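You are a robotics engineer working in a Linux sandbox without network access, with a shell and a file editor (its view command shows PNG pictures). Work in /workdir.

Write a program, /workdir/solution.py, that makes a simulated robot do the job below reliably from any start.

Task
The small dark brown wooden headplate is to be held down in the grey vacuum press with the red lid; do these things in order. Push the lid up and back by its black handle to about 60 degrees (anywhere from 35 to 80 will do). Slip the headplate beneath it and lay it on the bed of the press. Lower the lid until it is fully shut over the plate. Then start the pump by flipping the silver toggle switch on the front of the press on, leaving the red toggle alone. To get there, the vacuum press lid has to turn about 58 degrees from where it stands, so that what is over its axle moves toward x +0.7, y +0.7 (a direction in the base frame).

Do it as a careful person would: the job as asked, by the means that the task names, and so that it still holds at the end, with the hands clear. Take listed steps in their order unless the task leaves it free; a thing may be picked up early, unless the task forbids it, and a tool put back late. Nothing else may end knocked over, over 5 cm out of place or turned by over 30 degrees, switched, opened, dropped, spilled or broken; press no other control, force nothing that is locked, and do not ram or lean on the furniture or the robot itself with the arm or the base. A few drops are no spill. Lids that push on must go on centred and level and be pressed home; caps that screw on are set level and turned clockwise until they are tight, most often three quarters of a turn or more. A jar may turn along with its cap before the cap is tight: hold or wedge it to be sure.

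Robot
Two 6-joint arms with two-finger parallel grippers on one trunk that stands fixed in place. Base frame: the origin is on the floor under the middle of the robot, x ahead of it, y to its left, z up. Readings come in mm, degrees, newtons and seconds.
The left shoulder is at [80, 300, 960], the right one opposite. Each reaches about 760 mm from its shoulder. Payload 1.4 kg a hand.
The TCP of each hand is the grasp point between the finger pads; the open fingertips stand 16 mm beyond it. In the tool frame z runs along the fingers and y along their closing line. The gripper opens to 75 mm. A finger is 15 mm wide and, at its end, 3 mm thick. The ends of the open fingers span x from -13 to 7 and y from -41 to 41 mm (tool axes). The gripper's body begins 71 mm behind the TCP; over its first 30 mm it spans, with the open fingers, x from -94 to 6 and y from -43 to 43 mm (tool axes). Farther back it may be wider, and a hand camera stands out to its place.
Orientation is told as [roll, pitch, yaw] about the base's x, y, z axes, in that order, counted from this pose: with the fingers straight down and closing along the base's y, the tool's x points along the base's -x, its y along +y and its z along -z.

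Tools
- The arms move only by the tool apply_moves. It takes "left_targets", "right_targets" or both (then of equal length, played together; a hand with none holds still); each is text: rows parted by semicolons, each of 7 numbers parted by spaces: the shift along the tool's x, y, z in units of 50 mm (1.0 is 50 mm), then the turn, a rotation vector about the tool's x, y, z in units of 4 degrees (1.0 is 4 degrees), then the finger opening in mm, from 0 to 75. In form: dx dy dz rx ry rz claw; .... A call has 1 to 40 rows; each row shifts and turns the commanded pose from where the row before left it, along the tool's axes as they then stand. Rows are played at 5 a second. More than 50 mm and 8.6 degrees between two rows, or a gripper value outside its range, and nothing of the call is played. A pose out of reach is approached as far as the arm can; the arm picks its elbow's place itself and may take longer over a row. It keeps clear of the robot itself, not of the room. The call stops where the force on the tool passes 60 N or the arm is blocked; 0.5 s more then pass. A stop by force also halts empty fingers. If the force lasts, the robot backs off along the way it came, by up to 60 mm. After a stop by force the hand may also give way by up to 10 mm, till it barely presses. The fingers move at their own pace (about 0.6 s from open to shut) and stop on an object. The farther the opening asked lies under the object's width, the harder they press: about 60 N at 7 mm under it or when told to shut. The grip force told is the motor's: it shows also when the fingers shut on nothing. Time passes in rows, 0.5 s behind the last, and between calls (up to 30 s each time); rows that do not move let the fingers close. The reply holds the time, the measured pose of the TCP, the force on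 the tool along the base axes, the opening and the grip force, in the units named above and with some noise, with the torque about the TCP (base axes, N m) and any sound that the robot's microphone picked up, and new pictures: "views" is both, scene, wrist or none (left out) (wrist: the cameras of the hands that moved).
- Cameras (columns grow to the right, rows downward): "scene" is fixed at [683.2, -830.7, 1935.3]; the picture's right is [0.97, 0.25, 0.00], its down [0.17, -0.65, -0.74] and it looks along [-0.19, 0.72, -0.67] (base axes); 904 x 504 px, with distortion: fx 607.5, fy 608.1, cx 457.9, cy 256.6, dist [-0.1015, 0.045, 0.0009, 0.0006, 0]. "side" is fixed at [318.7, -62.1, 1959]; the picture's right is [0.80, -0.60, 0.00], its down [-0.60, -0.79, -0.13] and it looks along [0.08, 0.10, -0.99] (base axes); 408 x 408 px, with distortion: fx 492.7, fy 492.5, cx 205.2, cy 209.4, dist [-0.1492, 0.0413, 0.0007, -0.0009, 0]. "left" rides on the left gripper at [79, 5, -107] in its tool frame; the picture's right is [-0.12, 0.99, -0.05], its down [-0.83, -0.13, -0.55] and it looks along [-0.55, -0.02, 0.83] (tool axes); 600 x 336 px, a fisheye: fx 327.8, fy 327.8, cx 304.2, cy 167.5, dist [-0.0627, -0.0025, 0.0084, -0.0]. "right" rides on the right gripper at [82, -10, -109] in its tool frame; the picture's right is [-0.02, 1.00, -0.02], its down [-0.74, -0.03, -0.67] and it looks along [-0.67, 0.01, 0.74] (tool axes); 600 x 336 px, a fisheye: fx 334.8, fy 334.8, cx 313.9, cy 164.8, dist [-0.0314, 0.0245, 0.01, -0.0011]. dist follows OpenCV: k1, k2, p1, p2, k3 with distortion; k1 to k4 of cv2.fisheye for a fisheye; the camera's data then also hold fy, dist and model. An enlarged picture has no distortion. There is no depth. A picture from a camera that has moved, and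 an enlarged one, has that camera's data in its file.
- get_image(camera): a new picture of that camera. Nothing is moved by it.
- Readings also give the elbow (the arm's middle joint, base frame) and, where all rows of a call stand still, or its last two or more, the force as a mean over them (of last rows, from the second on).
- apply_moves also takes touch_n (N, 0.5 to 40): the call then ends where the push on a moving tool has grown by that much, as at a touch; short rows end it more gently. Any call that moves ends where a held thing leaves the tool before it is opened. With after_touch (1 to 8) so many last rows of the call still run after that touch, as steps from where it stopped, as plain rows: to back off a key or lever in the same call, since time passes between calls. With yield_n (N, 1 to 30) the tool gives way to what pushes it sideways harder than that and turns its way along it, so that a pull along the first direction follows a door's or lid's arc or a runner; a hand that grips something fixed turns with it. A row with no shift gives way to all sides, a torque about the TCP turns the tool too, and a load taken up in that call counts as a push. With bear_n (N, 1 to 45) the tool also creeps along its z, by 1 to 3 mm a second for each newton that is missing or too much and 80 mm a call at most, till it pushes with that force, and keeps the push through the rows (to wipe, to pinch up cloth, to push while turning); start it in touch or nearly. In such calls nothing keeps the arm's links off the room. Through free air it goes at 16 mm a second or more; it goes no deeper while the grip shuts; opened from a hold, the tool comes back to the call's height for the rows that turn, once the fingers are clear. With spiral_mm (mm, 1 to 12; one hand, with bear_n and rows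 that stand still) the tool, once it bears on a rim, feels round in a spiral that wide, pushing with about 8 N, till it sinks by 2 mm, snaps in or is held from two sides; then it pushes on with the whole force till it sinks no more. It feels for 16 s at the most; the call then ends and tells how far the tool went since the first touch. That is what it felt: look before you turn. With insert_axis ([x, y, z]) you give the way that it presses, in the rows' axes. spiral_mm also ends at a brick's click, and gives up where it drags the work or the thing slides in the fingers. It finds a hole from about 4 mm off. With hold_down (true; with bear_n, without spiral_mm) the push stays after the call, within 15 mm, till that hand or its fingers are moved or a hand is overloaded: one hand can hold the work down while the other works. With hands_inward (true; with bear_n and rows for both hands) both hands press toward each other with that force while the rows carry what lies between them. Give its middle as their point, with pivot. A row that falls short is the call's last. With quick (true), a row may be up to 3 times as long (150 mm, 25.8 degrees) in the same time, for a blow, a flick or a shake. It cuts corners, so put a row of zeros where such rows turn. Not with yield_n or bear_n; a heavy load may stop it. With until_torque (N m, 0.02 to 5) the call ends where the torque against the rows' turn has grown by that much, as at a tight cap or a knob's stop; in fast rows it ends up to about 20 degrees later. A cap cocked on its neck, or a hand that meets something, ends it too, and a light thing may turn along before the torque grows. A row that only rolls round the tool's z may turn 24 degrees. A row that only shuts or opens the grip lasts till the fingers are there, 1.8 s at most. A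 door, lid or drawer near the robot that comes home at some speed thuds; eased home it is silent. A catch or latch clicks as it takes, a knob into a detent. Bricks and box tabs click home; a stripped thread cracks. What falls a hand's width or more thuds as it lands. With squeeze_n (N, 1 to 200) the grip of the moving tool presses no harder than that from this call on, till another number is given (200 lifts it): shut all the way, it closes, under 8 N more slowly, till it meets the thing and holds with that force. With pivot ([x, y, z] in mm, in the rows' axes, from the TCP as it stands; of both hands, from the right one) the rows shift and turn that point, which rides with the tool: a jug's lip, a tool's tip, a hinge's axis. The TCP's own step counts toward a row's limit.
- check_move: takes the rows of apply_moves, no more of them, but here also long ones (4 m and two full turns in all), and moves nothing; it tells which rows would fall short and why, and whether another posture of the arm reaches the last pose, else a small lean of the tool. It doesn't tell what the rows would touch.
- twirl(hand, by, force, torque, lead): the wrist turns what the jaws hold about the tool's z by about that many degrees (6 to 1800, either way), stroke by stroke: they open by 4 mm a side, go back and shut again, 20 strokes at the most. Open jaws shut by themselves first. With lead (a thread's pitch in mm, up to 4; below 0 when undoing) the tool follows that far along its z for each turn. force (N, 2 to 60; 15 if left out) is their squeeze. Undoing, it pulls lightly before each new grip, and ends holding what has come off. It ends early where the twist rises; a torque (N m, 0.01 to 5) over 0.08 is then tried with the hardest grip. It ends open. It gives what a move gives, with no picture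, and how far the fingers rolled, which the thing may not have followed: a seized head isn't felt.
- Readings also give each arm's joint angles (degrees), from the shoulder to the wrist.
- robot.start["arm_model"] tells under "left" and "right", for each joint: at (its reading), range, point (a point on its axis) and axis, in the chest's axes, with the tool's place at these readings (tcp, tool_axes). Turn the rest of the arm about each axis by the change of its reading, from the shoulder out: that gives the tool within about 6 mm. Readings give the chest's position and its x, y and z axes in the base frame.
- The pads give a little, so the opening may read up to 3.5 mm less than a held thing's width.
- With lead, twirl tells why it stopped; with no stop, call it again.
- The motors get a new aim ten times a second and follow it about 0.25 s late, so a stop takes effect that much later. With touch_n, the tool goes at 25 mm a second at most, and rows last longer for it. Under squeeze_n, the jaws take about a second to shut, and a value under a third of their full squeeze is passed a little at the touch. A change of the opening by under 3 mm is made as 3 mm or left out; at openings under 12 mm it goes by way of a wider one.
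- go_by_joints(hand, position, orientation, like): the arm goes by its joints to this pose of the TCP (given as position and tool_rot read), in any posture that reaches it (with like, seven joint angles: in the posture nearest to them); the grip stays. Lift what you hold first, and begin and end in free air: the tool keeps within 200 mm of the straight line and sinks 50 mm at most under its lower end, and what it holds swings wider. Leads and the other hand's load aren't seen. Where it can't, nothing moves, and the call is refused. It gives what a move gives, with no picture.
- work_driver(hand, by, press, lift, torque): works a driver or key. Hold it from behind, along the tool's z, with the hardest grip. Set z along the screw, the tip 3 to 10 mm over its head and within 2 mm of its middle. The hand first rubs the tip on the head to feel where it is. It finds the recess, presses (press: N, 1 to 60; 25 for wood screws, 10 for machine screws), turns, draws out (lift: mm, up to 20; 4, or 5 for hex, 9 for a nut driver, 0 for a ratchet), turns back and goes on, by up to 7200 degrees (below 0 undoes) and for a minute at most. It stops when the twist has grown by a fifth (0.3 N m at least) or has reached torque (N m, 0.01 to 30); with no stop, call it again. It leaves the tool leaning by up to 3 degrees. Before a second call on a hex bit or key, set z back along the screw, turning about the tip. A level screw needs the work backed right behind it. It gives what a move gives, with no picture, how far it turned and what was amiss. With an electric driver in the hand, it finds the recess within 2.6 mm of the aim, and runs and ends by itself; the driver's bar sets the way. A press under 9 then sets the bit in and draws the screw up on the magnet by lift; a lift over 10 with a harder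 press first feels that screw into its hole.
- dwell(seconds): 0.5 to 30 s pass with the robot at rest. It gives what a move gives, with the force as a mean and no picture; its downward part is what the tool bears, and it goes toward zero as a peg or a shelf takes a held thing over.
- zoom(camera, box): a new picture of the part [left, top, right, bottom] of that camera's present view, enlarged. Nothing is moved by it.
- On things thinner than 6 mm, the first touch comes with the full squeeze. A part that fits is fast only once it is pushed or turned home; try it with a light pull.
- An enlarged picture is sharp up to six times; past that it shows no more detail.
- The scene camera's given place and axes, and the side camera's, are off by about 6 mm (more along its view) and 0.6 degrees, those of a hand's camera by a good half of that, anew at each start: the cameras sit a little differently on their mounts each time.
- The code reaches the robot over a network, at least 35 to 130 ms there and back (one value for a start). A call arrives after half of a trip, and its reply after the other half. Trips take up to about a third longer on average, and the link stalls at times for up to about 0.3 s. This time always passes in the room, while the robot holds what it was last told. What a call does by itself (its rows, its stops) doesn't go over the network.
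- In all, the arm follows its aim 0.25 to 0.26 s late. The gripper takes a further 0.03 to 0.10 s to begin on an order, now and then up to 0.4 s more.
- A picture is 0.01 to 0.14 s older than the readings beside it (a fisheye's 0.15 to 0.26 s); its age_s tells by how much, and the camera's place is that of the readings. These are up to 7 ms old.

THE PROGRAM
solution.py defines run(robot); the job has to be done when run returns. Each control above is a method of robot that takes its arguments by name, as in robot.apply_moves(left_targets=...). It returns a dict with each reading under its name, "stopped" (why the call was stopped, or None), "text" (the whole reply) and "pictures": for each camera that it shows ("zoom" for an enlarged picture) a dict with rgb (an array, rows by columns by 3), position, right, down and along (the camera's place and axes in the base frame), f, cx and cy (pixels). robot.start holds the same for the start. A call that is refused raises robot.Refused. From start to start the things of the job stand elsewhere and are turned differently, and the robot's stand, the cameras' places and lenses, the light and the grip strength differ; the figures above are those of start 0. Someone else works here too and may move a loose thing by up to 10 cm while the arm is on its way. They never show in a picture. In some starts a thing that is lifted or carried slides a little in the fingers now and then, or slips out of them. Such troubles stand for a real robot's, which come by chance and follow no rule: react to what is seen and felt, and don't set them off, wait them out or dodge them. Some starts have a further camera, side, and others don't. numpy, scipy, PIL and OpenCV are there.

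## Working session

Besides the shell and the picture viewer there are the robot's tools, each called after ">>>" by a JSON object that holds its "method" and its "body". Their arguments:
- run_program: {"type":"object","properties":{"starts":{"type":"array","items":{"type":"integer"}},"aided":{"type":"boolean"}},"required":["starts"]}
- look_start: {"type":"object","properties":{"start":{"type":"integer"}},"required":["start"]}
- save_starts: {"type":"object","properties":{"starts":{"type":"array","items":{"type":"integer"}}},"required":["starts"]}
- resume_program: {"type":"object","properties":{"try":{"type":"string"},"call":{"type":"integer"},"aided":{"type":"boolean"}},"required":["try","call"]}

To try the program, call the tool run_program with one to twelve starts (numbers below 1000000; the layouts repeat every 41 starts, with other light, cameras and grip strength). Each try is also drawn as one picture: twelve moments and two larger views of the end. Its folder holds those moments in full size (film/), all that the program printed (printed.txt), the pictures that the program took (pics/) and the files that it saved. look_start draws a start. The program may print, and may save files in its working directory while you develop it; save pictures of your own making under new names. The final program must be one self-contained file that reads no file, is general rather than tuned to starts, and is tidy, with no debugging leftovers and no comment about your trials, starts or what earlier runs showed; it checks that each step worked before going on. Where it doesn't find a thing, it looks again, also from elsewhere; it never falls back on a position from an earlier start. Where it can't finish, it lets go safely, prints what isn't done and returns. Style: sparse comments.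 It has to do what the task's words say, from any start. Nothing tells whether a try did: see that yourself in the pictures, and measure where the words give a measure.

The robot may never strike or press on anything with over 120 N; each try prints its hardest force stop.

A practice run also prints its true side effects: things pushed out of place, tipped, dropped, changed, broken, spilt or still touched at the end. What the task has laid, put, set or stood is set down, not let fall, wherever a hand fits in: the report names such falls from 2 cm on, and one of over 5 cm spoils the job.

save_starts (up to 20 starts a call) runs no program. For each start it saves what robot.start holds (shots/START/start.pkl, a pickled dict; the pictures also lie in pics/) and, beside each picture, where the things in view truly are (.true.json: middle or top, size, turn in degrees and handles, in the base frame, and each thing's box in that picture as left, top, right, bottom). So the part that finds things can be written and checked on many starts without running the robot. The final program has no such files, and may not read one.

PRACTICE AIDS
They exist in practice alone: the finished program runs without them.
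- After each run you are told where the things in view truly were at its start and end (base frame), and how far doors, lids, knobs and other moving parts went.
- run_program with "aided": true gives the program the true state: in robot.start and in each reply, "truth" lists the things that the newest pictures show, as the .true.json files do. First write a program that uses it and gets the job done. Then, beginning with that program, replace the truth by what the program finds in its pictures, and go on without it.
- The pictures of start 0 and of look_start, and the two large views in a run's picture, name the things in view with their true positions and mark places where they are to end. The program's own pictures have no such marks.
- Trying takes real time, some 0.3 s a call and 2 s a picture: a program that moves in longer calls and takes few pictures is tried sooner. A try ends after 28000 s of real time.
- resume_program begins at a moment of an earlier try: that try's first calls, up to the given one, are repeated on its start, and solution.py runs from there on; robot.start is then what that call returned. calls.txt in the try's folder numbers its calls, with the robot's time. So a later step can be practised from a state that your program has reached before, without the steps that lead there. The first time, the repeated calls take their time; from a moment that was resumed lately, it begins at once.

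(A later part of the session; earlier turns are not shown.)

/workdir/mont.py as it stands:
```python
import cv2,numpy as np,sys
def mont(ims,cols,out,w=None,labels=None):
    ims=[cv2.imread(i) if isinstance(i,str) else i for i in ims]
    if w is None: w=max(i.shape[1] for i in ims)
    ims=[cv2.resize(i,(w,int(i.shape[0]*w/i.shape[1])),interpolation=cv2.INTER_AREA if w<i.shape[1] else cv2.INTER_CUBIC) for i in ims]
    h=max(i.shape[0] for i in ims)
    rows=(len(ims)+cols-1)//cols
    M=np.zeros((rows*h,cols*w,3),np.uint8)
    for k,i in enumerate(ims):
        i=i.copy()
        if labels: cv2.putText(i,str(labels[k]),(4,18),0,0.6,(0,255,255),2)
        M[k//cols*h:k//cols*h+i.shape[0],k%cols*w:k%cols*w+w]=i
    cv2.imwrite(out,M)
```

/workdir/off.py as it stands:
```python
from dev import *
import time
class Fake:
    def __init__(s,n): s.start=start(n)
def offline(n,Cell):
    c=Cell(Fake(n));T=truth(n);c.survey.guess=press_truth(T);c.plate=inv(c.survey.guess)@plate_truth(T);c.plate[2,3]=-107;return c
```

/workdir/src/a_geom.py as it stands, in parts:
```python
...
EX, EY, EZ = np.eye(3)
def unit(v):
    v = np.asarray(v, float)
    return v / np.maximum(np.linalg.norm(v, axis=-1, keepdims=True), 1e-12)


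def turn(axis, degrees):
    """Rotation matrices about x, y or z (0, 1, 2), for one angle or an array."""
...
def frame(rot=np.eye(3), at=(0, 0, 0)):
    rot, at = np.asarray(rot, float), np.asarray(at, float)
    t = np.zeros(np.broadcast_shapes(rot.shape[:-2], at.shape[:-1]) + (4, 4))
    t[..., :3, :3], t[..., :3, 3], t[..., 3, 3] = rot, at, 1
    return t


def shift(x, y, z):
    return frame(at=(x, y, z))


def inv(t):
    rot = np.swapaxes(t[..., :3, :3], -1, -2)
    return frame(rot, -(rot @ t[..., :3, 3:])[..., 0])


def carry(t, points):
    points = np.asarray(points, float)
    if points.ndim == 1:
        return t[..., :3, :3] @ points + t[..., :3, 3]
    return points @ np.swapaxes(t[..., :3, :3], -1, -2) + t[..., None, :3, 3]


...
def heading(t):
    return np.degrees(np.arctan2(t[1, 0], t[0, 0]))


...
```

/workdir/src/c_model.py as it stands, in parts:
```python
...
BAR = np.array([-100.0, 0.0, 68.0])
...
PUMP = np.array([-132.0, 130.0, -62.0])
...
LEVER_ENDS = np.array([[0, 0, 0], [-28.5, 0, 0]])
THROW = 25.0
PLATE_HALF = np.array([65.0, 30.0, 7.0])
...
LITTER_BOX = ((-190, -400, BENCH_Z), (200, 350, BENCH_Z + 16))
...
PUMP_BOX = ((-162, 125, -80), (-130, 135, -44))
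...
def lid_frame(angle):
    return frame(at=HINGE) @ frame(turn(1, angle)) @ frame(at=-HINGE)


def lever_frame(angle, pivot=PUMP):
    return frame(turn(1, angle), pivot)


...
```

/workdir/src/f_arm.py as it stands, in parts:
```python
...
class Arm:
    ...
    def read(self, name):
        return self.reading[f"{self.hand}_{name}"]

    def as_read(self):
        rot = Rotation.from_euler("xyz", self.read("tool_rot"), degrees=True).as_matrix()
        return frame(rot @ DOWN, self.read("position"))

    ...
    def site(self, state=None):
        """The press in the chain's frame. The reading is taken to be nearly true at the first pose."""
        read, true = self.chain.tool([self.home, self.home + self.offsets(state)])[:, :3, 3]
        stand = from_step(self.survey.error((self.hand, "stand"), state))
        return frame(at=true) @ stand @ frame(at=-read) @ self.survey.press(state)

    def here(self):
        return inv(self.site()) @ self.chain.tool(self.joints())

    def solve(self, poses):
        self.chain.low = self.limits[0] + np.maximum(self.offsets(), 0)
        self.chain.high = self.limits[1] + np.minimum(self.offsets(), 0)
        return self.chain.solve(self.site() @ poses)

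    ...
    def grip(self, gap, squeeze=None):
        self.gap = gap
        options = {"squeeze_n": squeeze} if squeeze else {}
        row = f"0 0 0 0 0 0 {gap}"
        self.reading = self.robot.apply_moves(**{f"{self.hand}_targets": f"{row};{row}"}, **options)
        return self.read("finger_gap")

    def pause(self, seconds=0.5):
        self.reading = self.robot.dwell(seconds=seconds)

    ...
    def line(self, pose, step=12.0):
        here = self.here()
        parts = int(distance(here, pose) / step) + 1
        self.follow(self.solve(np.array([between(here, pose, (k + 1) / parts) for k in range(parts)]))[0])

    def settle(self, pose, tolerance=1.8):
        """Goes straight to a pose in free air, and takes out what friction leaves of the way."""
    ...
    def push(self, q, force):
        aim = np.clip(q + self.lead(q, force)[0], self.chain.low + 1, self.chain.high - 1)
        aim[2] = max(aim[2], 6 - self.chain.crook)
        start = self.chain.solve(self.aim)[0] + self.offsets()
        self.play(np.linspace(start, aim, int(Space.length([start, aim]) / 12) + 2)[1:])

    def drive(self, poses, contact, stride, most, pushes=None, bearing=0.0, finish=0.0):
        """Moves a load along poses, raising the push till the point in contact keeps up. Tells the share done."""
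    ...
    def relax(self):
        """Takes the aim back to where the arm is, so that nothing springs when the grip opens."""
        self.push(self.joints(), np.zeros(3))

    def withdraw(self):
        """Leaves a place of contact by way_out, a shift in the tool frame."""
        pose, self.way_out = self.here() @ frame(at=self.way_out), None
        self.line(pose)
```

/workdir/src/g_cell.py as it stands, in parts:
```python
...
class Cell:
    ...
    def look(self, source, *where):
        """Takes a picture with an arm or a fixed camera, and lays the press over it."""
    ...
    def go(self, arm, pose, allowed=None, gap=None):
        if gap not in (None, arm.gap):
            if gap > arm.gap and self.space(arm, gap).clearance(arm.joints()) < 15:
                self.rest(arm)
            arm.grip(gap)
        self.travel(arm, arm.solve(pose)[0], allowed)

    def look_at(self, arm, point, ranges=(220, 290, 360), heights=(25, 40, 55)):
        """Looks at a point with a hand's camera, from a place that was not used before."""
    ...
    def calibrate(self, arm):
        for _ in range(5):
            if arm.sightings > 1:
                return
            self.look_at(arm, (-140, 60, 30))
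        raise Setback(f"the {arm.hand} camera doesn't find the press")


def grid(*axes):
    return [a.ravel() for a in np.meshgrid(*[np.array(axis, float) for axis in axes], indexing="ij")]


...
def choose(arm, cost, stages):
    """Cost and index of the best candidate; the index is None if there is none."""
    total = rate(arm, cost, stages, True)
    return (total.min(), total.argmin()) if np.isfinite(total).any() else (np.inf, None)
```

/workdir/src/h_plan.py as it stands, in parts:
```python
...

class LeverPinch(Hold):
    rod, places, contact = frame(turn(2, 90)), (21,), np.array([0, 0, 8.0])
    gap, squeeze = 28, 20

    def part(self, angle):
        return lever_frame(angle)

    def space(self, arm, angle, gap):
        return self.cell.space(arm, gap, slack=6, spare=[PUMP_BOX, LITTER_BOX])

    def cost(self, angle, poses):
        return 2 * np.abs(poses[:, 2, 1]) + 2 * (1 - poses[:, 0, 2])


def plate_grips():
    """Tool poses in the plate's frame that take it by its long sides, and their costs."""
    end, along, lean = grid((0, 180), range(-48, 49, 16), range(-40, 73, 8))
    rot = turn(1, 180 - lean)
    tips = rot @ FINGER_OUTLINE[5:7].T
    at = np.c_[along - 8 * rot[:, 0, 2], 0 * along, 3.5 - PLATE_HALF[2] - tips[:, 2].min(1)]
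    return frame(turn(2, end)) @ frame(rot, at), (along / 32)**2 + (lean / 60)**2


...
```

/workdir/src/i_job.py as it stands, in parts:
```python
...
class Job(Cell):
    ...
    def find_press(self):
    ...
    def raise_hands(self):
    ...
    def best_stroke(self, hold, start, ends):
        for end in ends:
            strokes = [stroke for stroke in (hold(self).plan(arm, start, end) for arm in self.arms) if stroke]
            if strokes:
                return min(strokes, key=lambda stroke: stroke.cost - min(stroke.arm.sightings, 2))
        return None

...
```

```bash
cd /workdir && export OMP_NUM_THREADS=1 && cat > t19.py <<'E'
from off import *
from h_plan import *
for s in range(30):
    c=offline(s,Cell);o=[s,round(heading(c.survey.guess))]
    for arm in c.arms:
        ch=arm.chain;b=carry(inv(arm.site()),ch.base)
        d=[round(np.linalg.norm(carry(lid_frame(a),BAR)-b)) for a in (0,35,45,58)]
        o+=[arm.hand[0],b.round().astype(int),d]
    print(*o)
print(ch.out,ch.upper,ch.fore,ch.neck,ch.hand,ch.crook)
E
python t19.py
```

```text
0 42 l [-256  577  -11] [603, 649, 668, 695] r [-655  128  -11] [575, 663, 699, 749]
1 43 l [-402  505   -7] [593, 654, 679, 714] r [-811   67   -7] [718, 802, 838, 888]
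2 6 l [-487  492   -7] [631, 696, 723, 762] r [-550 -105   -7] [468, 560, 597, 647]
3 52 l [-386  454   -6] [542, 606, 632, 669] r [-859   85   -6] [768, 850, 885, 935]
4 39 l [-363  678  -10] [732, 779, 799, 827] r [-741  212  -10] [680, 763, 798, 846]
5 90 l [-364  321  -12] [423, 500, 531, 573] r [-964  319  -12] [924, 1001, 1034, 1082]
6 88 l [-107  572  -22] [580, 614, 628, 646] r [-706  549  -22] [823, 891, 920, 962]
7 3 l [-571  466   -5] [666, 735, 764, 806] r [-606 -133   -5] [528, 616, 652, 702]
8 46 l [-514  544  -13] [689, 752, 779, 816] r [-946  128  -13] [860, 941, 976, 1025]
9 3 l [-565  671  -17] [821, 879, 903, 938] r [-597   72  -17] [509, 601, 639, 690]
10 -7 l [-612  614  -21] [804, 867, 894, 932] r [-542   18  -21] [452, 548, 586, 637]
11 6 l [-502  662  -23] [780, 837, 861, 895] r [-563   65  -23] [476, 571, 609, 660]
12 -5 l [-609  628  -20] [813, 875, 902, 939] r [-555   31  -20] [465, 560, 598, 649]
13 -45 l [-949  233  -23] [885, 965, 1000, 1049] r [-525 -192  -23] [475, 566, 602, 651]
14 -3 l [-633  688  -17] [874, 934, 959, 995] r [-604   89  -17] [519, 610, 648, 698]
15 90 l [-264  469  -22] [505, 562, 585, 616] r [-864  467  -22] [900, 974, 1005, 1050]
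16 45 l [-416  378   -9] [499, 571, 601, 642] r [-841  -45   -9] [747, 830, 866, 916]
17 -2 l [-570  622  -15] [784, 845, 871, 907] r [-549   23  -15] [457, 552, 590, 641]
18 2 l [-550  695  -12] [831, 887, 911, 945] r [-570   95  -12] [486, 578, 615, 666]
19 40 l [-302  530  -14] [574, 627, 649, 680] r [-686   69  -14] [595, 684, 720, 771]
20 4 l [-627  612   -9] [811, 873, 900, 938] r [-668   14   -9] [574, 662, 699, 750]
21 -2 l [-604  653  -11] [829, 888, 914, 950] r [-578   54  -11] [487, 580, 617, 668]
22 1 l [-555  639  -14] [789, 848, 873, 909] r [-568   39  -14] [476, 570, 608, 659]
23 6 l [-576  568  -18] [746, 810, 838, 876] r [-643  -29  -18] [551, 642, 679, 730]
24 50 l [-413  537  -14] [627, 686, 711, 746] r [-872  151  -14] [791, 873, 908, 958]
25 7 l [-415  597  -16] [680, 736, 759, 792] r [-487    1  -16] [396, 495, 534, 585]
26 1 l [-588  663  -10] [827, 885, 910, 946] r [-600   63  -10] [510, 601, 638, 689]
27 6 l [-488  511   -6] [646, 709, 736, 774] r [-547  -86   -6] [461, 553, 590, 641]
28 -1 l [-602  644  -10] [820, 880, 906, 942] r [-590   44  -10] [498, 590, 627, 678]
29 46 l [-209  578  -15] [594, 636, 654, 678] r [-638  158  -15] [566, 654, 690, 740]
20.000249998437525 263.9481199023778 252.26630769882848 73.92763707568771 [ 44.    0.  166.3] -13.770178874502832
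```

```bash
cd /workdir && export OMP_NUM_THREADS=1 && python - <<'E'
s=open('src/h_plan.py').read()
a=s.index('class LeverPinch');b=s.index('def plate_grips')
s=s[:a]+'''def plan_flipping(cell, arm):
    """Cost, tool pose and point of contact for lifting the pump's lever on the side of the shut fingers."""
    side, yaw, pitch, roll = grid((-1, 1), range(-100, 61, 8), range(-16, 41, 4), range(-30, 31, 6))
    rot = turn(2, yaw) @ turn(1, 90 + pitch) @ turn(2, 90 * side + roll)
    face = np.c_[-0.12 + 0 * side, side, 0.17 + 0 * side]
    contact = np.c_[-5 + 0 * side, 9 * side, 4 + 0 * side]
    poses = frame(rot, carry(lever_frame(-THROW), LEVER_TIP) - (rot @ contact[..., None])[..., 0])
    tilt = np.degrees(np.arccos(unit((rot @ face[..., None])[..., 0]) @ turn(1, -10)[:, 2]))
    space = cell.space(arm, 0, slack=5, spare=[PUMP_BOX, LITTER_BOX])
    stages = [(space, shift(x, 0, z) @ poses, 10) for x, z in ((0, 0), (0, -8), (-35, -8), (0, 30))]
    cost, n = choose(arm, np.where(tilt < 50, (tilt / 15)**2, np.inf), stages)
    return (cost, None, None) if n is None else (cost, poses[n], contact[n])


'''+s[b:]
open('src/h_plan.py','w').write(s)
s=open('src/c_model.py').read()
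s=s.replace("THROW = 25.0","LEVER_TIP = np.array([-25.0, 0.0, 0.0])\nTHROW = 25.0")
open('src/c_model.py','w').write(s)
E
cat > t20.py <<'E'
from off import *
from h_plan import *
for s in range(30):
    c=offline(s,Cell);o=[s];t=time.time()
    for arm in c.arms:
        cost,p,ct=plan_flipping(c,arm)
        if p is not None: o+=[arm.hand[0],round(cost,1),'z',p[:3,2],'n',p[:3,1]*np.sign(ct[1]),arm.solve(p)[0].round().astype(int)]
    print(*o)
E
python t20.py
```

```text
0 l 6.3 z [ 0.8 -0.6 -0.1] n [ 0.1 -0.1  1. ] [-57  41 125 -59 -62  75] r 6.4 z [ 1.  -0.1 -0.2] n [ 0.2 -0.1  1. ] [ 51  35 136 -69  13 -81]
1 l 6.2 z [ 1.  -0.2 -0.1] n [0.2 0.1 1. ] [-36  41 124 -55 -66  66] r 6.1 z [ 1.   0.1 -0.1] n [ 0.1 -0.2  1. ] [ 54  59  91 -57   7 -78]
2 l 6.1 z [ 1.   0.1 -0.1] n [ 0.1 -0.2  1. ] [-58  43 128 -70 -68 -88] r 6.2 z [ 1.  -0.2 -0.1] n [0.2 0.1 1. ] [ 52  36 141 -72  57  97]
3 l 6.2 z [ 1.  -0.2 -0.1] n [0.2 0.1 1. ] [-28  36 137 -62 -67  65] r 6.1 z [ 1.   0.1 -0.1] n [ 0.1 -0.2  1. ] [ 60  67  74 -47   4 -78]
4 l 6.2 z [ 1.  -0.2 -0.1] n [0.2 0.1 1. ] [-47  67  64 -13 -73  58] r 6.1 z [ 1.  -0.1 -0.1] n [0.1 0.2 1. ] [ 24  50 112 -68 -11  77]
5 l 6.6 z [ 1.  -0.1 -0.2] n [0.2 0.1 1. ] [ 10  14 161 -43 -72  44]
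6 l 6.7 z [ 0.7 -0.7 -0.2] n [ 0.2 -0.1  1. ] [-31  36 115 -22 -71  46] r 6.1 z [ 1.   0.1 -0.1] n [ 0.1 -0.2  1. ] [ 42  66  72 -41 -50 -83]
7 l 6.1 z [ 1.   0.1 -0.1] n [ 0.1 -0.2  1. ] [-48  47 122 -72 -55 -84] r 6.1 z [ 1.  -0.1 -0.1] n [0.1 0.1 1. ] [ 43  41 129 -70  44  92]
8 l 6.1 z [ 1.  -0.1 -0.1] n [0.1 0.2 1. ] [-21  55  96 -53 -63  70]
9 l 6.1 z [ 1.   0.1 -0.1] n [ 0.1 -0.2  1. ] [-62  71  61 -30 -69 -88] r 6.4 z [ 0.8 -0.6 -0.1] n [ 0.1 -0.1  1. ] [ 27  33 144 -71  59 104]
10 l 6.1 z [ 1.  -0.1 -0.1] n [0.1 0.2 1. ] [-68  77  48 -28 -57  72] r 6.3 z [ 0.9 -0.5 -0.1] n [0.2 0.  1. ] [ 29  27 153 -73  62 100]
11 l 6.1 z [ 1.  -0.1 -0.1] n [0.1 0.2 1. ] [-67  77  47 -23 -68  68] r 6.5 z [ 0.9 -0.3 -0.1] n [ 0.  -0.3  0.9] [ 37  29 144 -71  51 -62]
12 l 6.1 z [ 1.   0.1 -0.1] n [ 0.1 -0.2  1. ] [-64  66  70 -37 -63 -86] r 6.4 z [ 1.  -0.1 -0.2] n [ 0.2 -0.2  1. ] [ 27  24 151 -70  36 -69]
13 r 6.1 z [ 1.   0.1 -0.1] n [ 0.1 -0.2  1. ] [ 16  44 120 -67  56 -72]
14 l 6.3 z [ 1.  -0.2 -0.1] n [ 0.1 -0.2  1. ] [-59  74  51 -24 -44 -86] r 6.5 z [ 1.  -0.2 -0.2] n [ 0.2 -0.2  1. ] [ 19  29 142 -67  33 -70]
15 l 6.3 z [ 0.8 -0.6 -0.1] n [ 0.1 -0.1  1. ] [-11  28 152 -72 -63  74]
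16 l 6.1 z [ 1.  -0.1 -0.1] n [0.1 0.1 1. ] [-27  31 148 -68 -67  65] r 6.1 z [ 1.   0.1 -0.1] n [ 0.1 -0.2  1. ] [ 67  70  67 -43  17 -77]
17 l 6.1 z [ 1.   0.1 -0.1] n [ 0.1 -0.2  1. ] [-64  62  80 -42 -66 -87] r 6.5 z [ 0.9 -0.3 -0.1] n [ 0.  -0.3  0.9] [ 37  32 141 -67  58 -59]
18 l 6.1 z [ 1.   0.1 -0.1] n [ 0.1 -0.2  1. ] [-66  76  50 -24 -71 -90] r 6.7 z [ 0.9 -0.3 -0.2] n [ 0.1 -0.4  0.9] [ 27  27 145 -66  44 -60]
19 l 6.3 z [ 0.8 -0.6 -0.1] n [ 0.1 -0.1  1. ] [-52  37 138 -70 -55  78] r 6.2 z [ 1.  -0.1 -0.1] n [ 0.1 -0.1  1. ] [ 57  42 125 -69  21 -81]
20 l 6.1 z [ 1.   0.1 -0.1] n [ 0.1 -0.2  1. ] [-53  67  71 -40 -60 -85] r 6.2 z [ 1.  -0.1 -0.1] n [ 0.1 -0.1  1. ] [ 30  43 124 -68  29 -79]
21 l 6.1 z [ 1.   0.1 -0.1] n [ 0.1 -0.2  1. ] [-63  72  59 -32 -65 -86] r 6.5 z [ 1.  -0.2 -0.2] n [ 0.2 -0.2  1. ] [ 27  29 144 -68  40 -68]
22 l 6.1 z [ 1.   0.1 -0.1] n [ 0.1 -0.2  1. ] [-63  64  76 -39 -68 -88] r 6.5 z [ 0.9 -0.3 -0.1] n [ 0.  -0.3  0.9] [ 36  33 140 -69  54 -61]
23 l 6.1 z [ 1.  -0.1 -0.1] n [0.1 0.2 1. ] [-55  63  78 -44 -58  72] r 6.1 z [ 1.   0.1 -0.1] n [ 0.1 -0.1  1. ] [ 37  39 129 -70  26 -80]
24 l 6.2 z [ 1.  -0.2 -0.1] n [0.2 0.1 1. ] [-28  44 114 -49 -65  66] r 6.1 z [ 1.  -0.1 -0.1] n [0.1 0.2 1. ] [ 45  68  70 -44  -1  78]
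25 l 6.2 z [ 1.  -0.2 -0.1] n [0.2 0.1 1. ] [-73  52  96 -38 -66  65] r 6.5 z [ 0.9 -0.3 -0.1] n [ 0.  -0.3  0.9] [ 57  27 147 -62  68 -51]
26 l 6.1 z [ 1.   0.1 -0.1] n [ 0.1 -0.2  1. ] [-62  73  59 -31 -66 -87] r 6.3 z [ 0.8 -0.6 -0.1] n [ 0.1 -0.1  1. ] [ 27  36 142 -71  60 104]
27 l 6.1 z [ 1.   0.1 -0.1] n [ 0.1 -0.2  1. ] [-60  45 123 -67 -69 -89] r 6.2 z [ 1.  -0.1 -0.1] n [ 0.1 -0.1  1. ] [ 55  39 133 -69  53 -73]
28 l 6.1 z [ 1.   0.1 -0.1] n [ 0.1 -0.2  1. ] [-62  70  64 -35 -64 -86] r 6.5 z [ 0.9 -0.3 -0.1] n [ 0.  -0.3  0.9] [ 31  36 136 -69  51 -62]
29 l 6.3 z [ 0.8 -0.6 -0.1] n [ 0.1 -0.1  1. ] [-60  41 121 -50 -68  69] r 6.4 z [ 1.   0.1 -0.2] n [0.2 0.2 1. ] [ 32  31 139 -68 -18  74]
```

```bash
cd /workdir && cat > src/y1.py <<'E'
def _run(robot):
    job=Job(robot);job.find_press();job.raise_hands()
    now=lambda:_S['T']['vacuum press lid']['now']
    sw=lambda:_S['T']['vacuum press pump switch']['now']
    for _ in range(2):
        k=job.best_stroke(HandlePinch,0,(52,48,44,40,36));job.calibrate(k.arm)
    arm,hold=k.arm,k.hold
    job.go(arm,k.poses(0)@frame(at=hold.retreat),gap=24)
    for back in (1,.45):
        arm.settle(k.poses(0)@frame(at=back*hold.retreat),1+2*back);job.look(arm)
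    arm.settle(k.poses(0));arm.grip(0,25);arm.aim=arm.as_read()
    E=k.angles[1];out=[]
    arm.drive(k.poses(np.linspace(0,1,80)),hold.contact,stride=20,most=45)
    for a in [E]+[a for a in (44,40,37,34,31,28,24,18,10) if a<E]:
        if a<now()-1:
            arm.grip(0,25);arm.drive(k.poses(np.linspace(now()/E,a/E,30)),hold.contact,stride=12,most=45)
        b=now();arm.grip(24);arm.pause(3);out.append('%.1f>%.1f'%(b,now()))
        if b-now()>1.6: break
    print(*out)
    arm.grip(0,25);arm.drive(k.poses(np.linspace(now()/E,0,60)),hold.contact,stride=16,most=45,finish=4)
    arm.grip(24);arm.way_out=hold.retreat;arm.withdraw()
    cost,pose,contact=plan_flipping(job,arm)
    job.go(arm,shift(-35,0,-8)@pose,gap=0)
    for x in (-35,-20):
        arm.settle(shift(x,0,-8)@pose);job.look(arm)
    arm.settle(shift(0,0,-8)@pose);job.look(arm);arm.line(pose)
    q=arm.solve(shift(-2,0,12)@pose)[0];out=[]
    for f in np.arange(0,30,1.):
        arm.push(q,f*EZ);out.append('%d:%.0f/%.0f'%(f,sw(),(carry(arm.here(),contact)-carry(pose,contact))[2]))
        if sw()>40: break
    print(*out)
    arm.relax();arm.line(shift(-40,0,0)@arm.here())
    for i in range(3):
        job.look_at(arm,PUMP-20*EX-60*EY,(190,230),(10,25))
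    job.look('scene',PUMP-60*EY,150)
E
./mk "z_dbg y1"
```

```text
(no output)
```

>>> {"method": "run_program", "body": {"starts": [25,10,27,2,5,66,107,53], "aided": true}}

```text
start 25: the program ran to its end; ended at 242 s after 149 calls; force stops 0; side effects: none; picture: runs/010_start25/film.png
truly, at the start (base frame, mm): vacuum press lid middle [542.0, -242.0, 1007.0], turned to -0.0 degrees (shut 0.0, open 95.0); walnut headplate middle [461.0, 31.0, 869.0], turned 140.0 degrees; vacuum press bed top [544.0, -242.0, 976.0], turned -83.0 degrees; vacuum press pump switch middle [381.0, -131.0, 906.0], turned to -0.0 degrees (shut 0.0, open 50.0); vacuum press vent valve middle [391.0, -210.0, 906.0], turned to -0.0 degrees (shut 0.0, open 50.0); vacuum press diaphragm middle [544.0, -242.0, 1000.0], slid to -0.0 (shut 0.0, open 20.0)
truly, at the end (base frame, mm): vacuum press lid middle [542.0, -242.0, 1007.0], turned to -0.0 degrees (shut 0.0, open 95.0); walnut headplate middle [461.0, 31.0, 869.0], turned 140.0 degrees; vacuum press bed top [544.0, -242.0, 976.0], turned -83.0 degrees; vacuum press pump switch middle [381.0, -131.0, 921.0], turned to 50.0 degrees (shut 0.0, open 50.0); vacuum press vent valve middle [391.0, -210.0, 906.0], turned to -0.0 degrees (shut 0.0, open 50.0)
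truly, parts that move: vacuum press lid turns from 0 (shut) to 95 (open) degrees: -0 at the start, -0 to 47.8 on the way, -0 at the end; vacuum press pump switch turns from 0 (shut) to 50 (open) degrees: -0 at the start, -0 to 50 on the way, 50 at the end; vacuum press vent valve turns from 0 (shut) to 50 (open) degrees: -0 at the start, -0 to -0 on the way, -0 at the end; vacuum press diaphragm slides from 0 (shut) to 20 (open) mm: -0 at the start, -0 to -0 on the way, -0 at the end
47.8>47.8 45.0>45.0 41.7>41.7 38.5>38.5 35.6>35.6 32.8>31.1
0:3/2 1:4/2 2:6/3 3:7/4 4:8/5 5:13/7 6:19/10 7:21/11 8:50/24

start 10: the program crashed; ended at 40 s after 20 calls; force stops 0; side effects: vacuum press lid is still touched; picture: runs/010_start10/film.png
truly, at the start (base frame, mm): vacuum press lid middle [595.0, -380.0, 1012.0], turned to -0.0 degrees (shut 0.0, open 95.0); walnut headplate middle [639.0, -130.0, 874.0], turned 179.0 degrees; vacuum press bed top [597.0, -381.0, 981.0], turned -97.0 degrees; vacuum press pump switch middle [465.0, -235.0, 912.0], turned to -0.0 degrees (shut 0.0, open 50.0); vacuum press vent valve middle [456.0, -314.0, 912.0], turned to -0.0 degrees (shut 0.0, open 50.0)
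truly, at the end (base frame, mm): vacuum press lid middle [595.0, -380.0, 1012.0], turned to -0.0 degrees (shut 0.0, open 95.0); walnut headplate middle [639.0, -130.0, 874.0], turned 179.0 degrees; vacuum press bed top [597.0, -381.0, 981.0], turned -97.0 degrees; vacuum press pump switch middle [465.0, -235.0, 912.0], turned to -0.0 degrees (shut 0.0, open 50.0); vacuum press vent valve middle [456.0, -314.0, 912.0], turned to -0.0 degrees (shut 0.0, open 50.0)
truly, parts that move: vacuum press lid turns from 0 (shut) to 95 (open) degrees: -0 at the start, -0 to -0 on the way, -0 at the end; vacuum press pump switch turns from 0 (shut) to 50 (open) degrees: -0 at the start, -0 to -0 on the way, -0 at the end; vacuum press vent valve turns from 0 (shut) to 50 (open) degrees: -0 at the start, -0 to -0 on the way, -0 at the end
Traceback (most recent call last):
  File "solution.py", line 1698, in run
    try: _run(_Robot(robot))
         ~~~~^^^^^^^^^^^^^^^
  File "solution.py", line 1712, in _run
    arm.settle(k.poses(0)@frame(at=back*hold.retreat),1+2*back);job.look(arm)
    ~~~~~~~~~~^^^^^^^^^^^^^^^^^^^^^^^^^^^^^^^^^^^^^^^^^^^^^^^^^
  File "solution.py", line 1675, in g
    try: r=f(s,*a,**k)
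           ~^^^^^^^^^^
  File "solution.py", line 878, in settle
    raise Setback(f"the {self.hand} hand is held up")
<run_path>.Setback: the right hand is held up

start 27: the program ran to its end; ended at 223 s after 128 calls; force stops 0; side effects: none; picture: runs/010_start27/film.png
truly, at the start (base frame, mm): vacuum press lid middle [594.0, -161.0, 997.0], turned to -0.0 degrees (shut 0.0, open 95.0); walnut headplate middle [671.0, 126.0, 859.0], turned -31.0 degrees; vacuum press bed top [596.0, -161.0, 966.0], turned -84.0 degrees; vacuum press pump switch middle [436.0, -46.0, 897.0], turned to -0.0 degrees (shut 0.0, open 50.0); vacuum press vent valve middle [444.0, -125.0, 897.0], turned to -0.0 degrees (shut 0.0, open 50.0); vacuum press diaphragm middle [596.0, -161.0, 991.0], slid to -0.0 (shut 0.0, open 20.0)
truly, at the end (base frame, mm): vacuum press lid middle [594.0, -161.0, 997.0], turned to -0.0 degrees (shut 0.0, open 95.0); walnut headplate middle [671.0, 126.0, 859.0], turned -31.0 degrees; vacuum press bed top [596.0, -161.0, 966.0], turned -84.0 degrees; vacuum press pump switch middle [436.0, -46.0, 912.0], turned to 50.0 degrees (shut 0.0, open 50.0); vacuum press vent valve middle [444.0, -125.0, 897.0], turned to -0.0 degrees (shut 0.0, open 50.0); vacuum press diaphragm middle [596.0, -161.0, 971.0], slid to 20.0 (shut 0.0, open 20.0)
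truly, parts that move: vacuum press lid turns from 0 (shut) to 95 (open) degrees: -0 at the start, -0 to 43.3 on the way, -0 at the end; vacuum press pump switch turns from 0 (shut) to 50 (open) degrees: -0 at the start, -0 to 50 on the way, 50 at the end; vacuum press vent valve turns from 0 (shut) to 50 (open) degrees: -0 at the start, -0 to -0 on the way, -0 at the end; vacuum press diaphragm slides from 0 (shut) to 20 (open) mm: -0 at the start, -0 to 20 on the way, 20 at the end
43.3>43.3 40.4>40.4 37.7>37.7 34.6>34.6 31.6>29.7
0:4/-0 1:4/-0 2:5/0 3:11/3 4:17/6 5:43/17

start 2: the program ran to its end; ended at 213 s after 130 calls; force stops 0; side effects: none; picture: runs/010_start2/film.png
truly, at the start (base frame, mm): vacuum press lid middle [595.0, -138.0, 998.0], turned to -0.0 degrees (shut 0.0, open 95.0); walnut headplate middle [453.0, 121.0, 860.0], turned 134.0 degrees; vacuum press bed top [596.0, -138.0, 967.0], turned -84.0 degrees; vacuum press pump switch middle [436.0, -24.0, 898.0], turned to -0.0 degrees (shut 0.0, open 50.0); vacuum press vent valve middle [444.0, -104.0, 898.0], turned to -0.0 degrees (shut 0.0, open 50.0); vacuum press diaphragm middle [596.0, -138.0, 992.0], slid to -0.0 (shut 0.0, open 20.0)
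truly, at the end (base frame, mm): vacuum press lid middle [595.0, -138.0, 998.0], turned to -0.0 degrees (shut 0.0, open 95.0); walnut headplate middle [453.0, 121.0, 860.0], turned 134.0 degrees; vacuum press bed top [596.0, -138.0, 967.0], turned -84.0 degrees; vacuum press pump switch middle [436.0, -24.0, 912.0], turned to 50.0 degrees (shut 0.0, open 50.0); vacuum press vent valve middle [444.0, -104.0, 898.0], turned to -0.0 degrees (shut 0.0, open 50.0); vacuum press diaphragm middle [596.0, -138.0, 971.0], slid to 20.0 (shut 0.0, open 20.0)
truly, parts that move: vacuum press lid turns from 0 (shut) to 95 (open) degrees: -0 at the start, -0 to 43.4 on the way, -0 at the end; vacuum press pump switch turns from 0 (shut) to 50 (open) degrees: -0 at the start, -0 to 50 on the way, 50 at the end; vacuum press vent valve turns from 0 (shut) to 50 (open) degrees: -0 at the start, -0 to -0 on the way, -0 at the end; vacuum press diaphragm slides from 0 (shut) to 20 (open) mm: -0 at the start, -0 to 20 on the way, 20 at the end
43.4>43.3 40.7>40.7 37.5>37.5 34.4>34.4 32.0>30.0
0:0/1 1:0/1 2:2/3 3:2/3 4:3/4 5:4/5 6:4/6 7:9/8 8:16/11 9:50/26

start 5: the program ran to its end; ended at 226 s after 131 calls; force stops 0; side effects: none; picture: runs/010_start5/film.png
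truly, at the start (base frame, mm): vacuum press lid middle [382.0, 661.0, 1003.0], turned to -0.0 degrees (shut 0.0, open 95.0); walnut headplate middle [86.0, 705.0, 865.0], turned -51.0 degrees; vacuum press bed top [382.0, 663.0, 972.0], turned 0.0 degrees; vacuum press pump switch middle [251.0, 515.0, 903.0], turned to -0.0 degrees (shut 0.0, open 50.0); vacuum press vent valve middle [331.0, 515.0, 903.0], turned to -0.0 degrees (shut 0.0, open 50.0)
truly, at the end (base frame, mm): vacuum press lid middle [382.0, 661.0, 1003.0], turned to -0.0 degrees (shut 0.0, open 95.0); walnut headplate middle [86.0, 705.0, 865.0], turned -51.0 degrees; vacuum press bed top [382.0, 663.0, 972.0], turned 0.0 degrees; vacuum press pump switch middle [251.0, 515.0, 918.0], turned to 50.0 degrees (shut 0.0, open 50.0); vacuum press vent valve middle [331.0, 515.0, 903.0], turned to -0.0 degrees (shut 0.0, open 50.0)
truly, parts that move: vacuum press lid turns from 0 (shut) to 95 (open) degrees: -0 at the start, -0 to 51.5 on the way, -0 at the end; vacuum press pump switch turns from 0 (shut) to 50 (open) degrees: -0 at the start, -0 to 50 on the way, 50 at the end; vacuum press vent valve turns from 0 (shut) to 50 (open) degrees: -0 at the start, -0 to -0 on the way, -0 at the end
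51.5>51.5 44.4>44.4 40.5>40.5 37.4>37.4 34.3>34.3 31.2>29.3
0:0/0 1:0/0 2:0/0 3:0/0 4:0/1 5:0/1 6:1/2 7:1/2 8:1/2 9:2/2 10:2/3 11:2/3 12:2/3 13:2/3 14:2/3 15:2/4 16:2/4 17:3/4 18:6/5 19:8/6 20:24/14 21:50/25

start 66: the program ran to its end; ended at 244 s after 146 calls; force stops 0; side effects: none; picture: runs/010_start66/film.png
truly, at the start (base frame, mm): vacuum press lid middle [542.0, -242.0, 1007.0], turned to -0.0 degrees (shut 0.0, open 95.0); walnut headplate middle [461.0, 31.0, 869.0], turned 140.0 degrees; vacuum press bed top [544.0, -242.0, 976.0], turned -83.0 degrees; vacuum press pump switch middle [381.0, -131.0, 906.0], turned to -0.0 degrees (shut 0.0, open 50.0); vacuum press vent valve middle [391.0, -210.0, 906.0], turned to -0.0 degrees (shut 0.0, open 50.0); vacuum press diaphragm middle [544.0, -242.0, 1000.0], slid to -0.0 (shut 0.0, open 20.0)
truly, at the end (base frame, mm): vacuum press lid middle [542.0, -242.0, 1007.0], turned to -0.0 degrees (shut 0.0, open 95.0); walnut headplate middle [461.0, 31.0, 869.0], turned 140.0 degrees; vacuum press bed top [544.0, -242.0, 976.0], turned -83.0 degrees; vacuum press pump switch middle [381.0, -131.0, 921.0], turned to 50.0 degrees (shut 0.0, open 50.0); vacuum press vent valve middle [391.0, -210.0, 906.0], turned to -0.0 degrees (shut 0.0, open 50.0)
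truly, parts that move: vacuum press lid turns from 0 (shut) to 95 (open) degrees: -0 at the start, -0 to 47.7 on the way, -0 at the end; vacuum press pump switch turns from 0 (shut) to 50 (open) degrees: -0 at the start, -0 to 50 on the way, 50 at the end; vacuum press vent valve turns from 0 (shut) to 50 (open) degrees: -0 at the start, -0 to -0 on the way, -0 at the end; vacuum press diaphragm slides from 0 (shut) to 20 (open) mm: -0 at the start, -0 to -0 on the way, -0 at the end
47.5>47.5 44.8>44.8 40.8>40.8 38.1>38.1 35.1>35.1 31.8>29.9
0:1/1 1:1/1 2:1/1 3:1/1 4:1/2 5:2/2 6:2/2 7:2/3 8:2/3 9:3/4 10:3/4 11:9/7 12:13/9 13:20/12 14:50/24

start 107: the program ran to its end; ended at 248 s after 154 calls; force stops 0; side effects: none; picture: runs/010_start107/film.png
truly, at the start (base frame, mm): vacuum press lid middle [542.0, -242.0, 1007.0], turned to -0.0 degrees (shut 0.0, open 95.0); walnut headplate middle [461.0, 31.0, 869.0], turned 140.0 degrees; vacuum press bed top [544.0, -242.0, 976.0], turned -83.0 degrees; vacuum press pump switch middle [381.0, -131.0, 906.0], turned to -0.0 degrees (shut 0.0, open 50.0); vacuum press vent valve middle [391.0, -210.0, 906.0], turned to -0.0 degrees (shut 0.0, open 50.0); vacuum press diaphragm middle [544.0, -242.0, 1000.0], slid to -0.0 (shut 0.0, open 20.0)
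truly, at the end (base frame, mm): vacuum press lid middle [542.0, -242.0, 1007.0], turned to -0.0 degrees (shut 0.0, open 95.0); walnut headplate middle [461.0, 31.0, 869.0], turned 140.0 degrees; vacuum press bed top [544.0, -242.0, 976.0], turned -83.0 degrees; vacuum press pump switch middle [381.0, -131.0, 921.0], turned to 50.0 degrees (shut 0.0, open 50.0); vacuum press vent valve middle [391.0, -210.0, 906.0], turned to -0.0 degrees (shut 0.0, open 50.0); vacuum press diaphragm middle [544.0, -242.0, 980.0], slid to 20.0 (shut 0.0, open 20.0)
truly, parts that move: vacuum press lid turns from 0 (shut) to 95 (open) degrees: -0 at the start, -0 to 47.8 on the way, -0 at the end; vacuum press pump switch turns from 0 (shut) to 50 (open) degrees: -0 at the start, -0 to 50 on the way, 50 at the end; vacuum press vent valve turns from 0 (shut) to 50 (open) degrees: -0 at the start, -0 to -0 on the way, -0 at the end; vacuum press diaphragm slides from 0 (shut) to 20 (open) mm: -0 at the start, -0 to 20 on the way, 20 at the end
47.7>47.7 44.9>44.9 40.7>40.7 38.0>38.0 35.2>35.2 31.4>29.5
0:0/-0 1:0/0 2:0/1 3:0/1 4:0/1 5:0/1 6:0/2 7:0/2 8:1/2 9:1/3 10:1/3 11:1/3 12:1/4 13:1/4 14:2/5 15:2/5 16:2/5 17:2/5 18:3/6 19:3/6 20:3/6 21:4/7 22:20/14 23:50/27

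start 53: the program ran to its end; ended at 226 s after 139 calls; force stops 0; side effects: none; picture: runs/010_start53/film.png
truly, at the start (base frame, mm): vacuum press lid middle [609.0, -380.0, 1011.0], turned to -0.0 degrees (shut 0.0, open 95.0); walnut headplate middle [611.0, -99.0, 873.0], turned -178.0 degrees; vacuum press bed top [610.0, -380.0, 980.0], turned -95.0 degrees; vacuum press pump switch middle [475.0, -237.0, 911.0], turned to -0.0 degrees (shut 0.0, open 50.0); vacuum press vent valve middle [468.0, -317.0, 911.0], turned to -0.0 degrees (shut 0.0, open 50.0)
truly, at the end (base frame, mm): vacuum press lid middle [609.0, -380.0, 1011.0], turned to -0.0 degrees (shut 0.0, open 95.0); walnut headplate middle [611.0, -99.0, 873.0], turned -178.0 degrees; vacuum press bed top [610.0, -380.0, 980.0], turned -95.0 degrees; vacuum press pump switch middle [475.0, -237.0, 926.0], turned to 50.0 degrees (shut 0.0, open 50.0); vacuum press vent valve middle [468.0, -317.0, 911.0], turned to -0.0 degrees (shut 0.0, open 50.0)
truly, parts that move: vacuum press lid turns from 0 (shut) to 95 (open) degrees: -0 at the start, -0 to 43.3 on the way, -0 at the end; vacuum press pump switch turns from 0 (shut) to 50 (open) degrees: -0 at the start, -0 to 50 on the way, 50 at the end; vacuum press vent valve turns from 0 (shut) to 50 (open) degrees: -0 at the start, -0 to -0 on the way, -0 at the end
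43.3>43.3 40.6>40.6 37.7>37.7 34.2>34.2 31.9>30.0
0:0/-0 1:0/-0 2:0/0 3:0/1 4:0/1 5:0/1 6:1/2 7:1/2 8:1/3 9:1/3 10:2/4 11:2/4 12:2/5 13:2/5 14:4/6 15:4/7 16:14/11 17:50/25
```

```bash
cd /workdir && sed 's/\[lid.*//' runs/010_start10/dbg.txt | cut -c1-170 | head -32; grep -h TEXT runs/010_start*/dbg.txt | cut -c1-200; python - <<'E'
import glob
from mont import mont
f=sorted(glob.glob('runs/010_start27/f0*.jpg'))[-4:]+sorted(glob.glob('runs/010_start10/f0*.jpg'))[-1:]+sorted(glob.glob('runs/010_start10/film/*'))[-1:]
mont(f,2,'v/a.png',900)
E
```

```text
  1   0.0    fit 1 press 0.92 280 |p| 0.9
  1   0.0   look side lid -1.5/0.8   
  2   0.0    fit 2 press 0.95 477 |p| 2.0
  2   0.0   look scene lid -0.1/0.4   
  2   0.0 RAISE_HANDS cpu 4  
  4   7.6  stroke HandlePinch ('right', array([ 0, 44]), -12.0, array([199., 175., 174., 180.]), 5.0)
  5  13.9   travel left [-421.5  645.1  103.3] [ -0. -30. 104.  75.  -0.  -0.]  
  6  16.5   travel right [-213.9   36.6   77.8] [-7. -7. 97. 56. -4.  0.]  
  8  17.6    fit 3 hand 0.83 91 |p| 0.6
  8  17.6    fit 3 press 0.95 415 |p| 1.7
  8  17.6   look right lid -0.0/0.4 ('jump', array([-2.2, -9.6, 12.4]), array([-0.1, -0.1, -0.1, -4.3,  1.1, -0.5]))  
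  9  21.6   travel right [-285.5  -20.5  193.6] [ -0. -21.  90.  69.  12. -66.]  
 11  22.7    fit 4 hand 0.80 88 |p| 0.3
 11  22.7    fit 4 press 0.95 245 |p| 1.0
 11  22.7   look right lid 0.0/0.4 ('jump', array([-0.7, -0.1, -0.2]), array([-0. , -0.1, -0.2, -4.4,  0.8, -0.5]))  
 11  22.7  stroke HandlePinch ('right', array([ 0, 40]), 6.0, array([379., 355.,  -6.,   0.]), 4.0)
 12  24.9   grip (24,) 24.2
 14  35.1   travel right [-142.3    9.    88.2] [-15. -15. 135. -11.  -1.  87.]  
 15  35.9   settle [-141.4   10.6   82.2] miss [ 0.3 -1.2 -0.8  0.1 -0.   0.1]
 17  37.0    fit 5 press 0.92 297 |p| 1.7
 17  37.0   look right lid 0.0/0.4 ('jump', array([ 0.7, -1. , -2.6]), array([-0.1,  0. , -0.1, -4.2,  0.7, -0.4]))  
 20  40.2   !! the right hand is held up [ 0.7 -9.1 -0.4  2.1  0.3 -0.3]
Traceback (most recent call last):
  File "solution.py", line 1698, in run
    try: _run(_Robot(robot))
         ~~~~^^^^^^^^^^^^^^^
  File "solution.py", line 1712, in _run
    arm.settle(k.poses(0)@frame(at=back*hold.retreat),1+2*back);job.look(arm)
    ~~~~~~~~~~^^^^^^^^^^^^^^^^^^^^^^^^^^^^^^^^^^^^^^^^^^^^^^^^^
  File "solution.py", line 1675, in g
    try: r=f(s,*a,**k)
           ~^^^^^^^^^^
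139 204.4    TEXT ['heard: click']
114 171.5    TEXT ['heard: click']
105 161.8    TEXT ['heard: thud']
134 200.7    TEXT ['heard: click']
113 177.9    TEXT ['heard: click']
 77 150.1    TEXT ['heard: thud']
117 193.6    TEXT ['heard: click']
124 185.8    TEXT ['heard: click']
 95 155.9    TEXT ['heard: thud']
131 201.3    TEXT ['heard: click']
```

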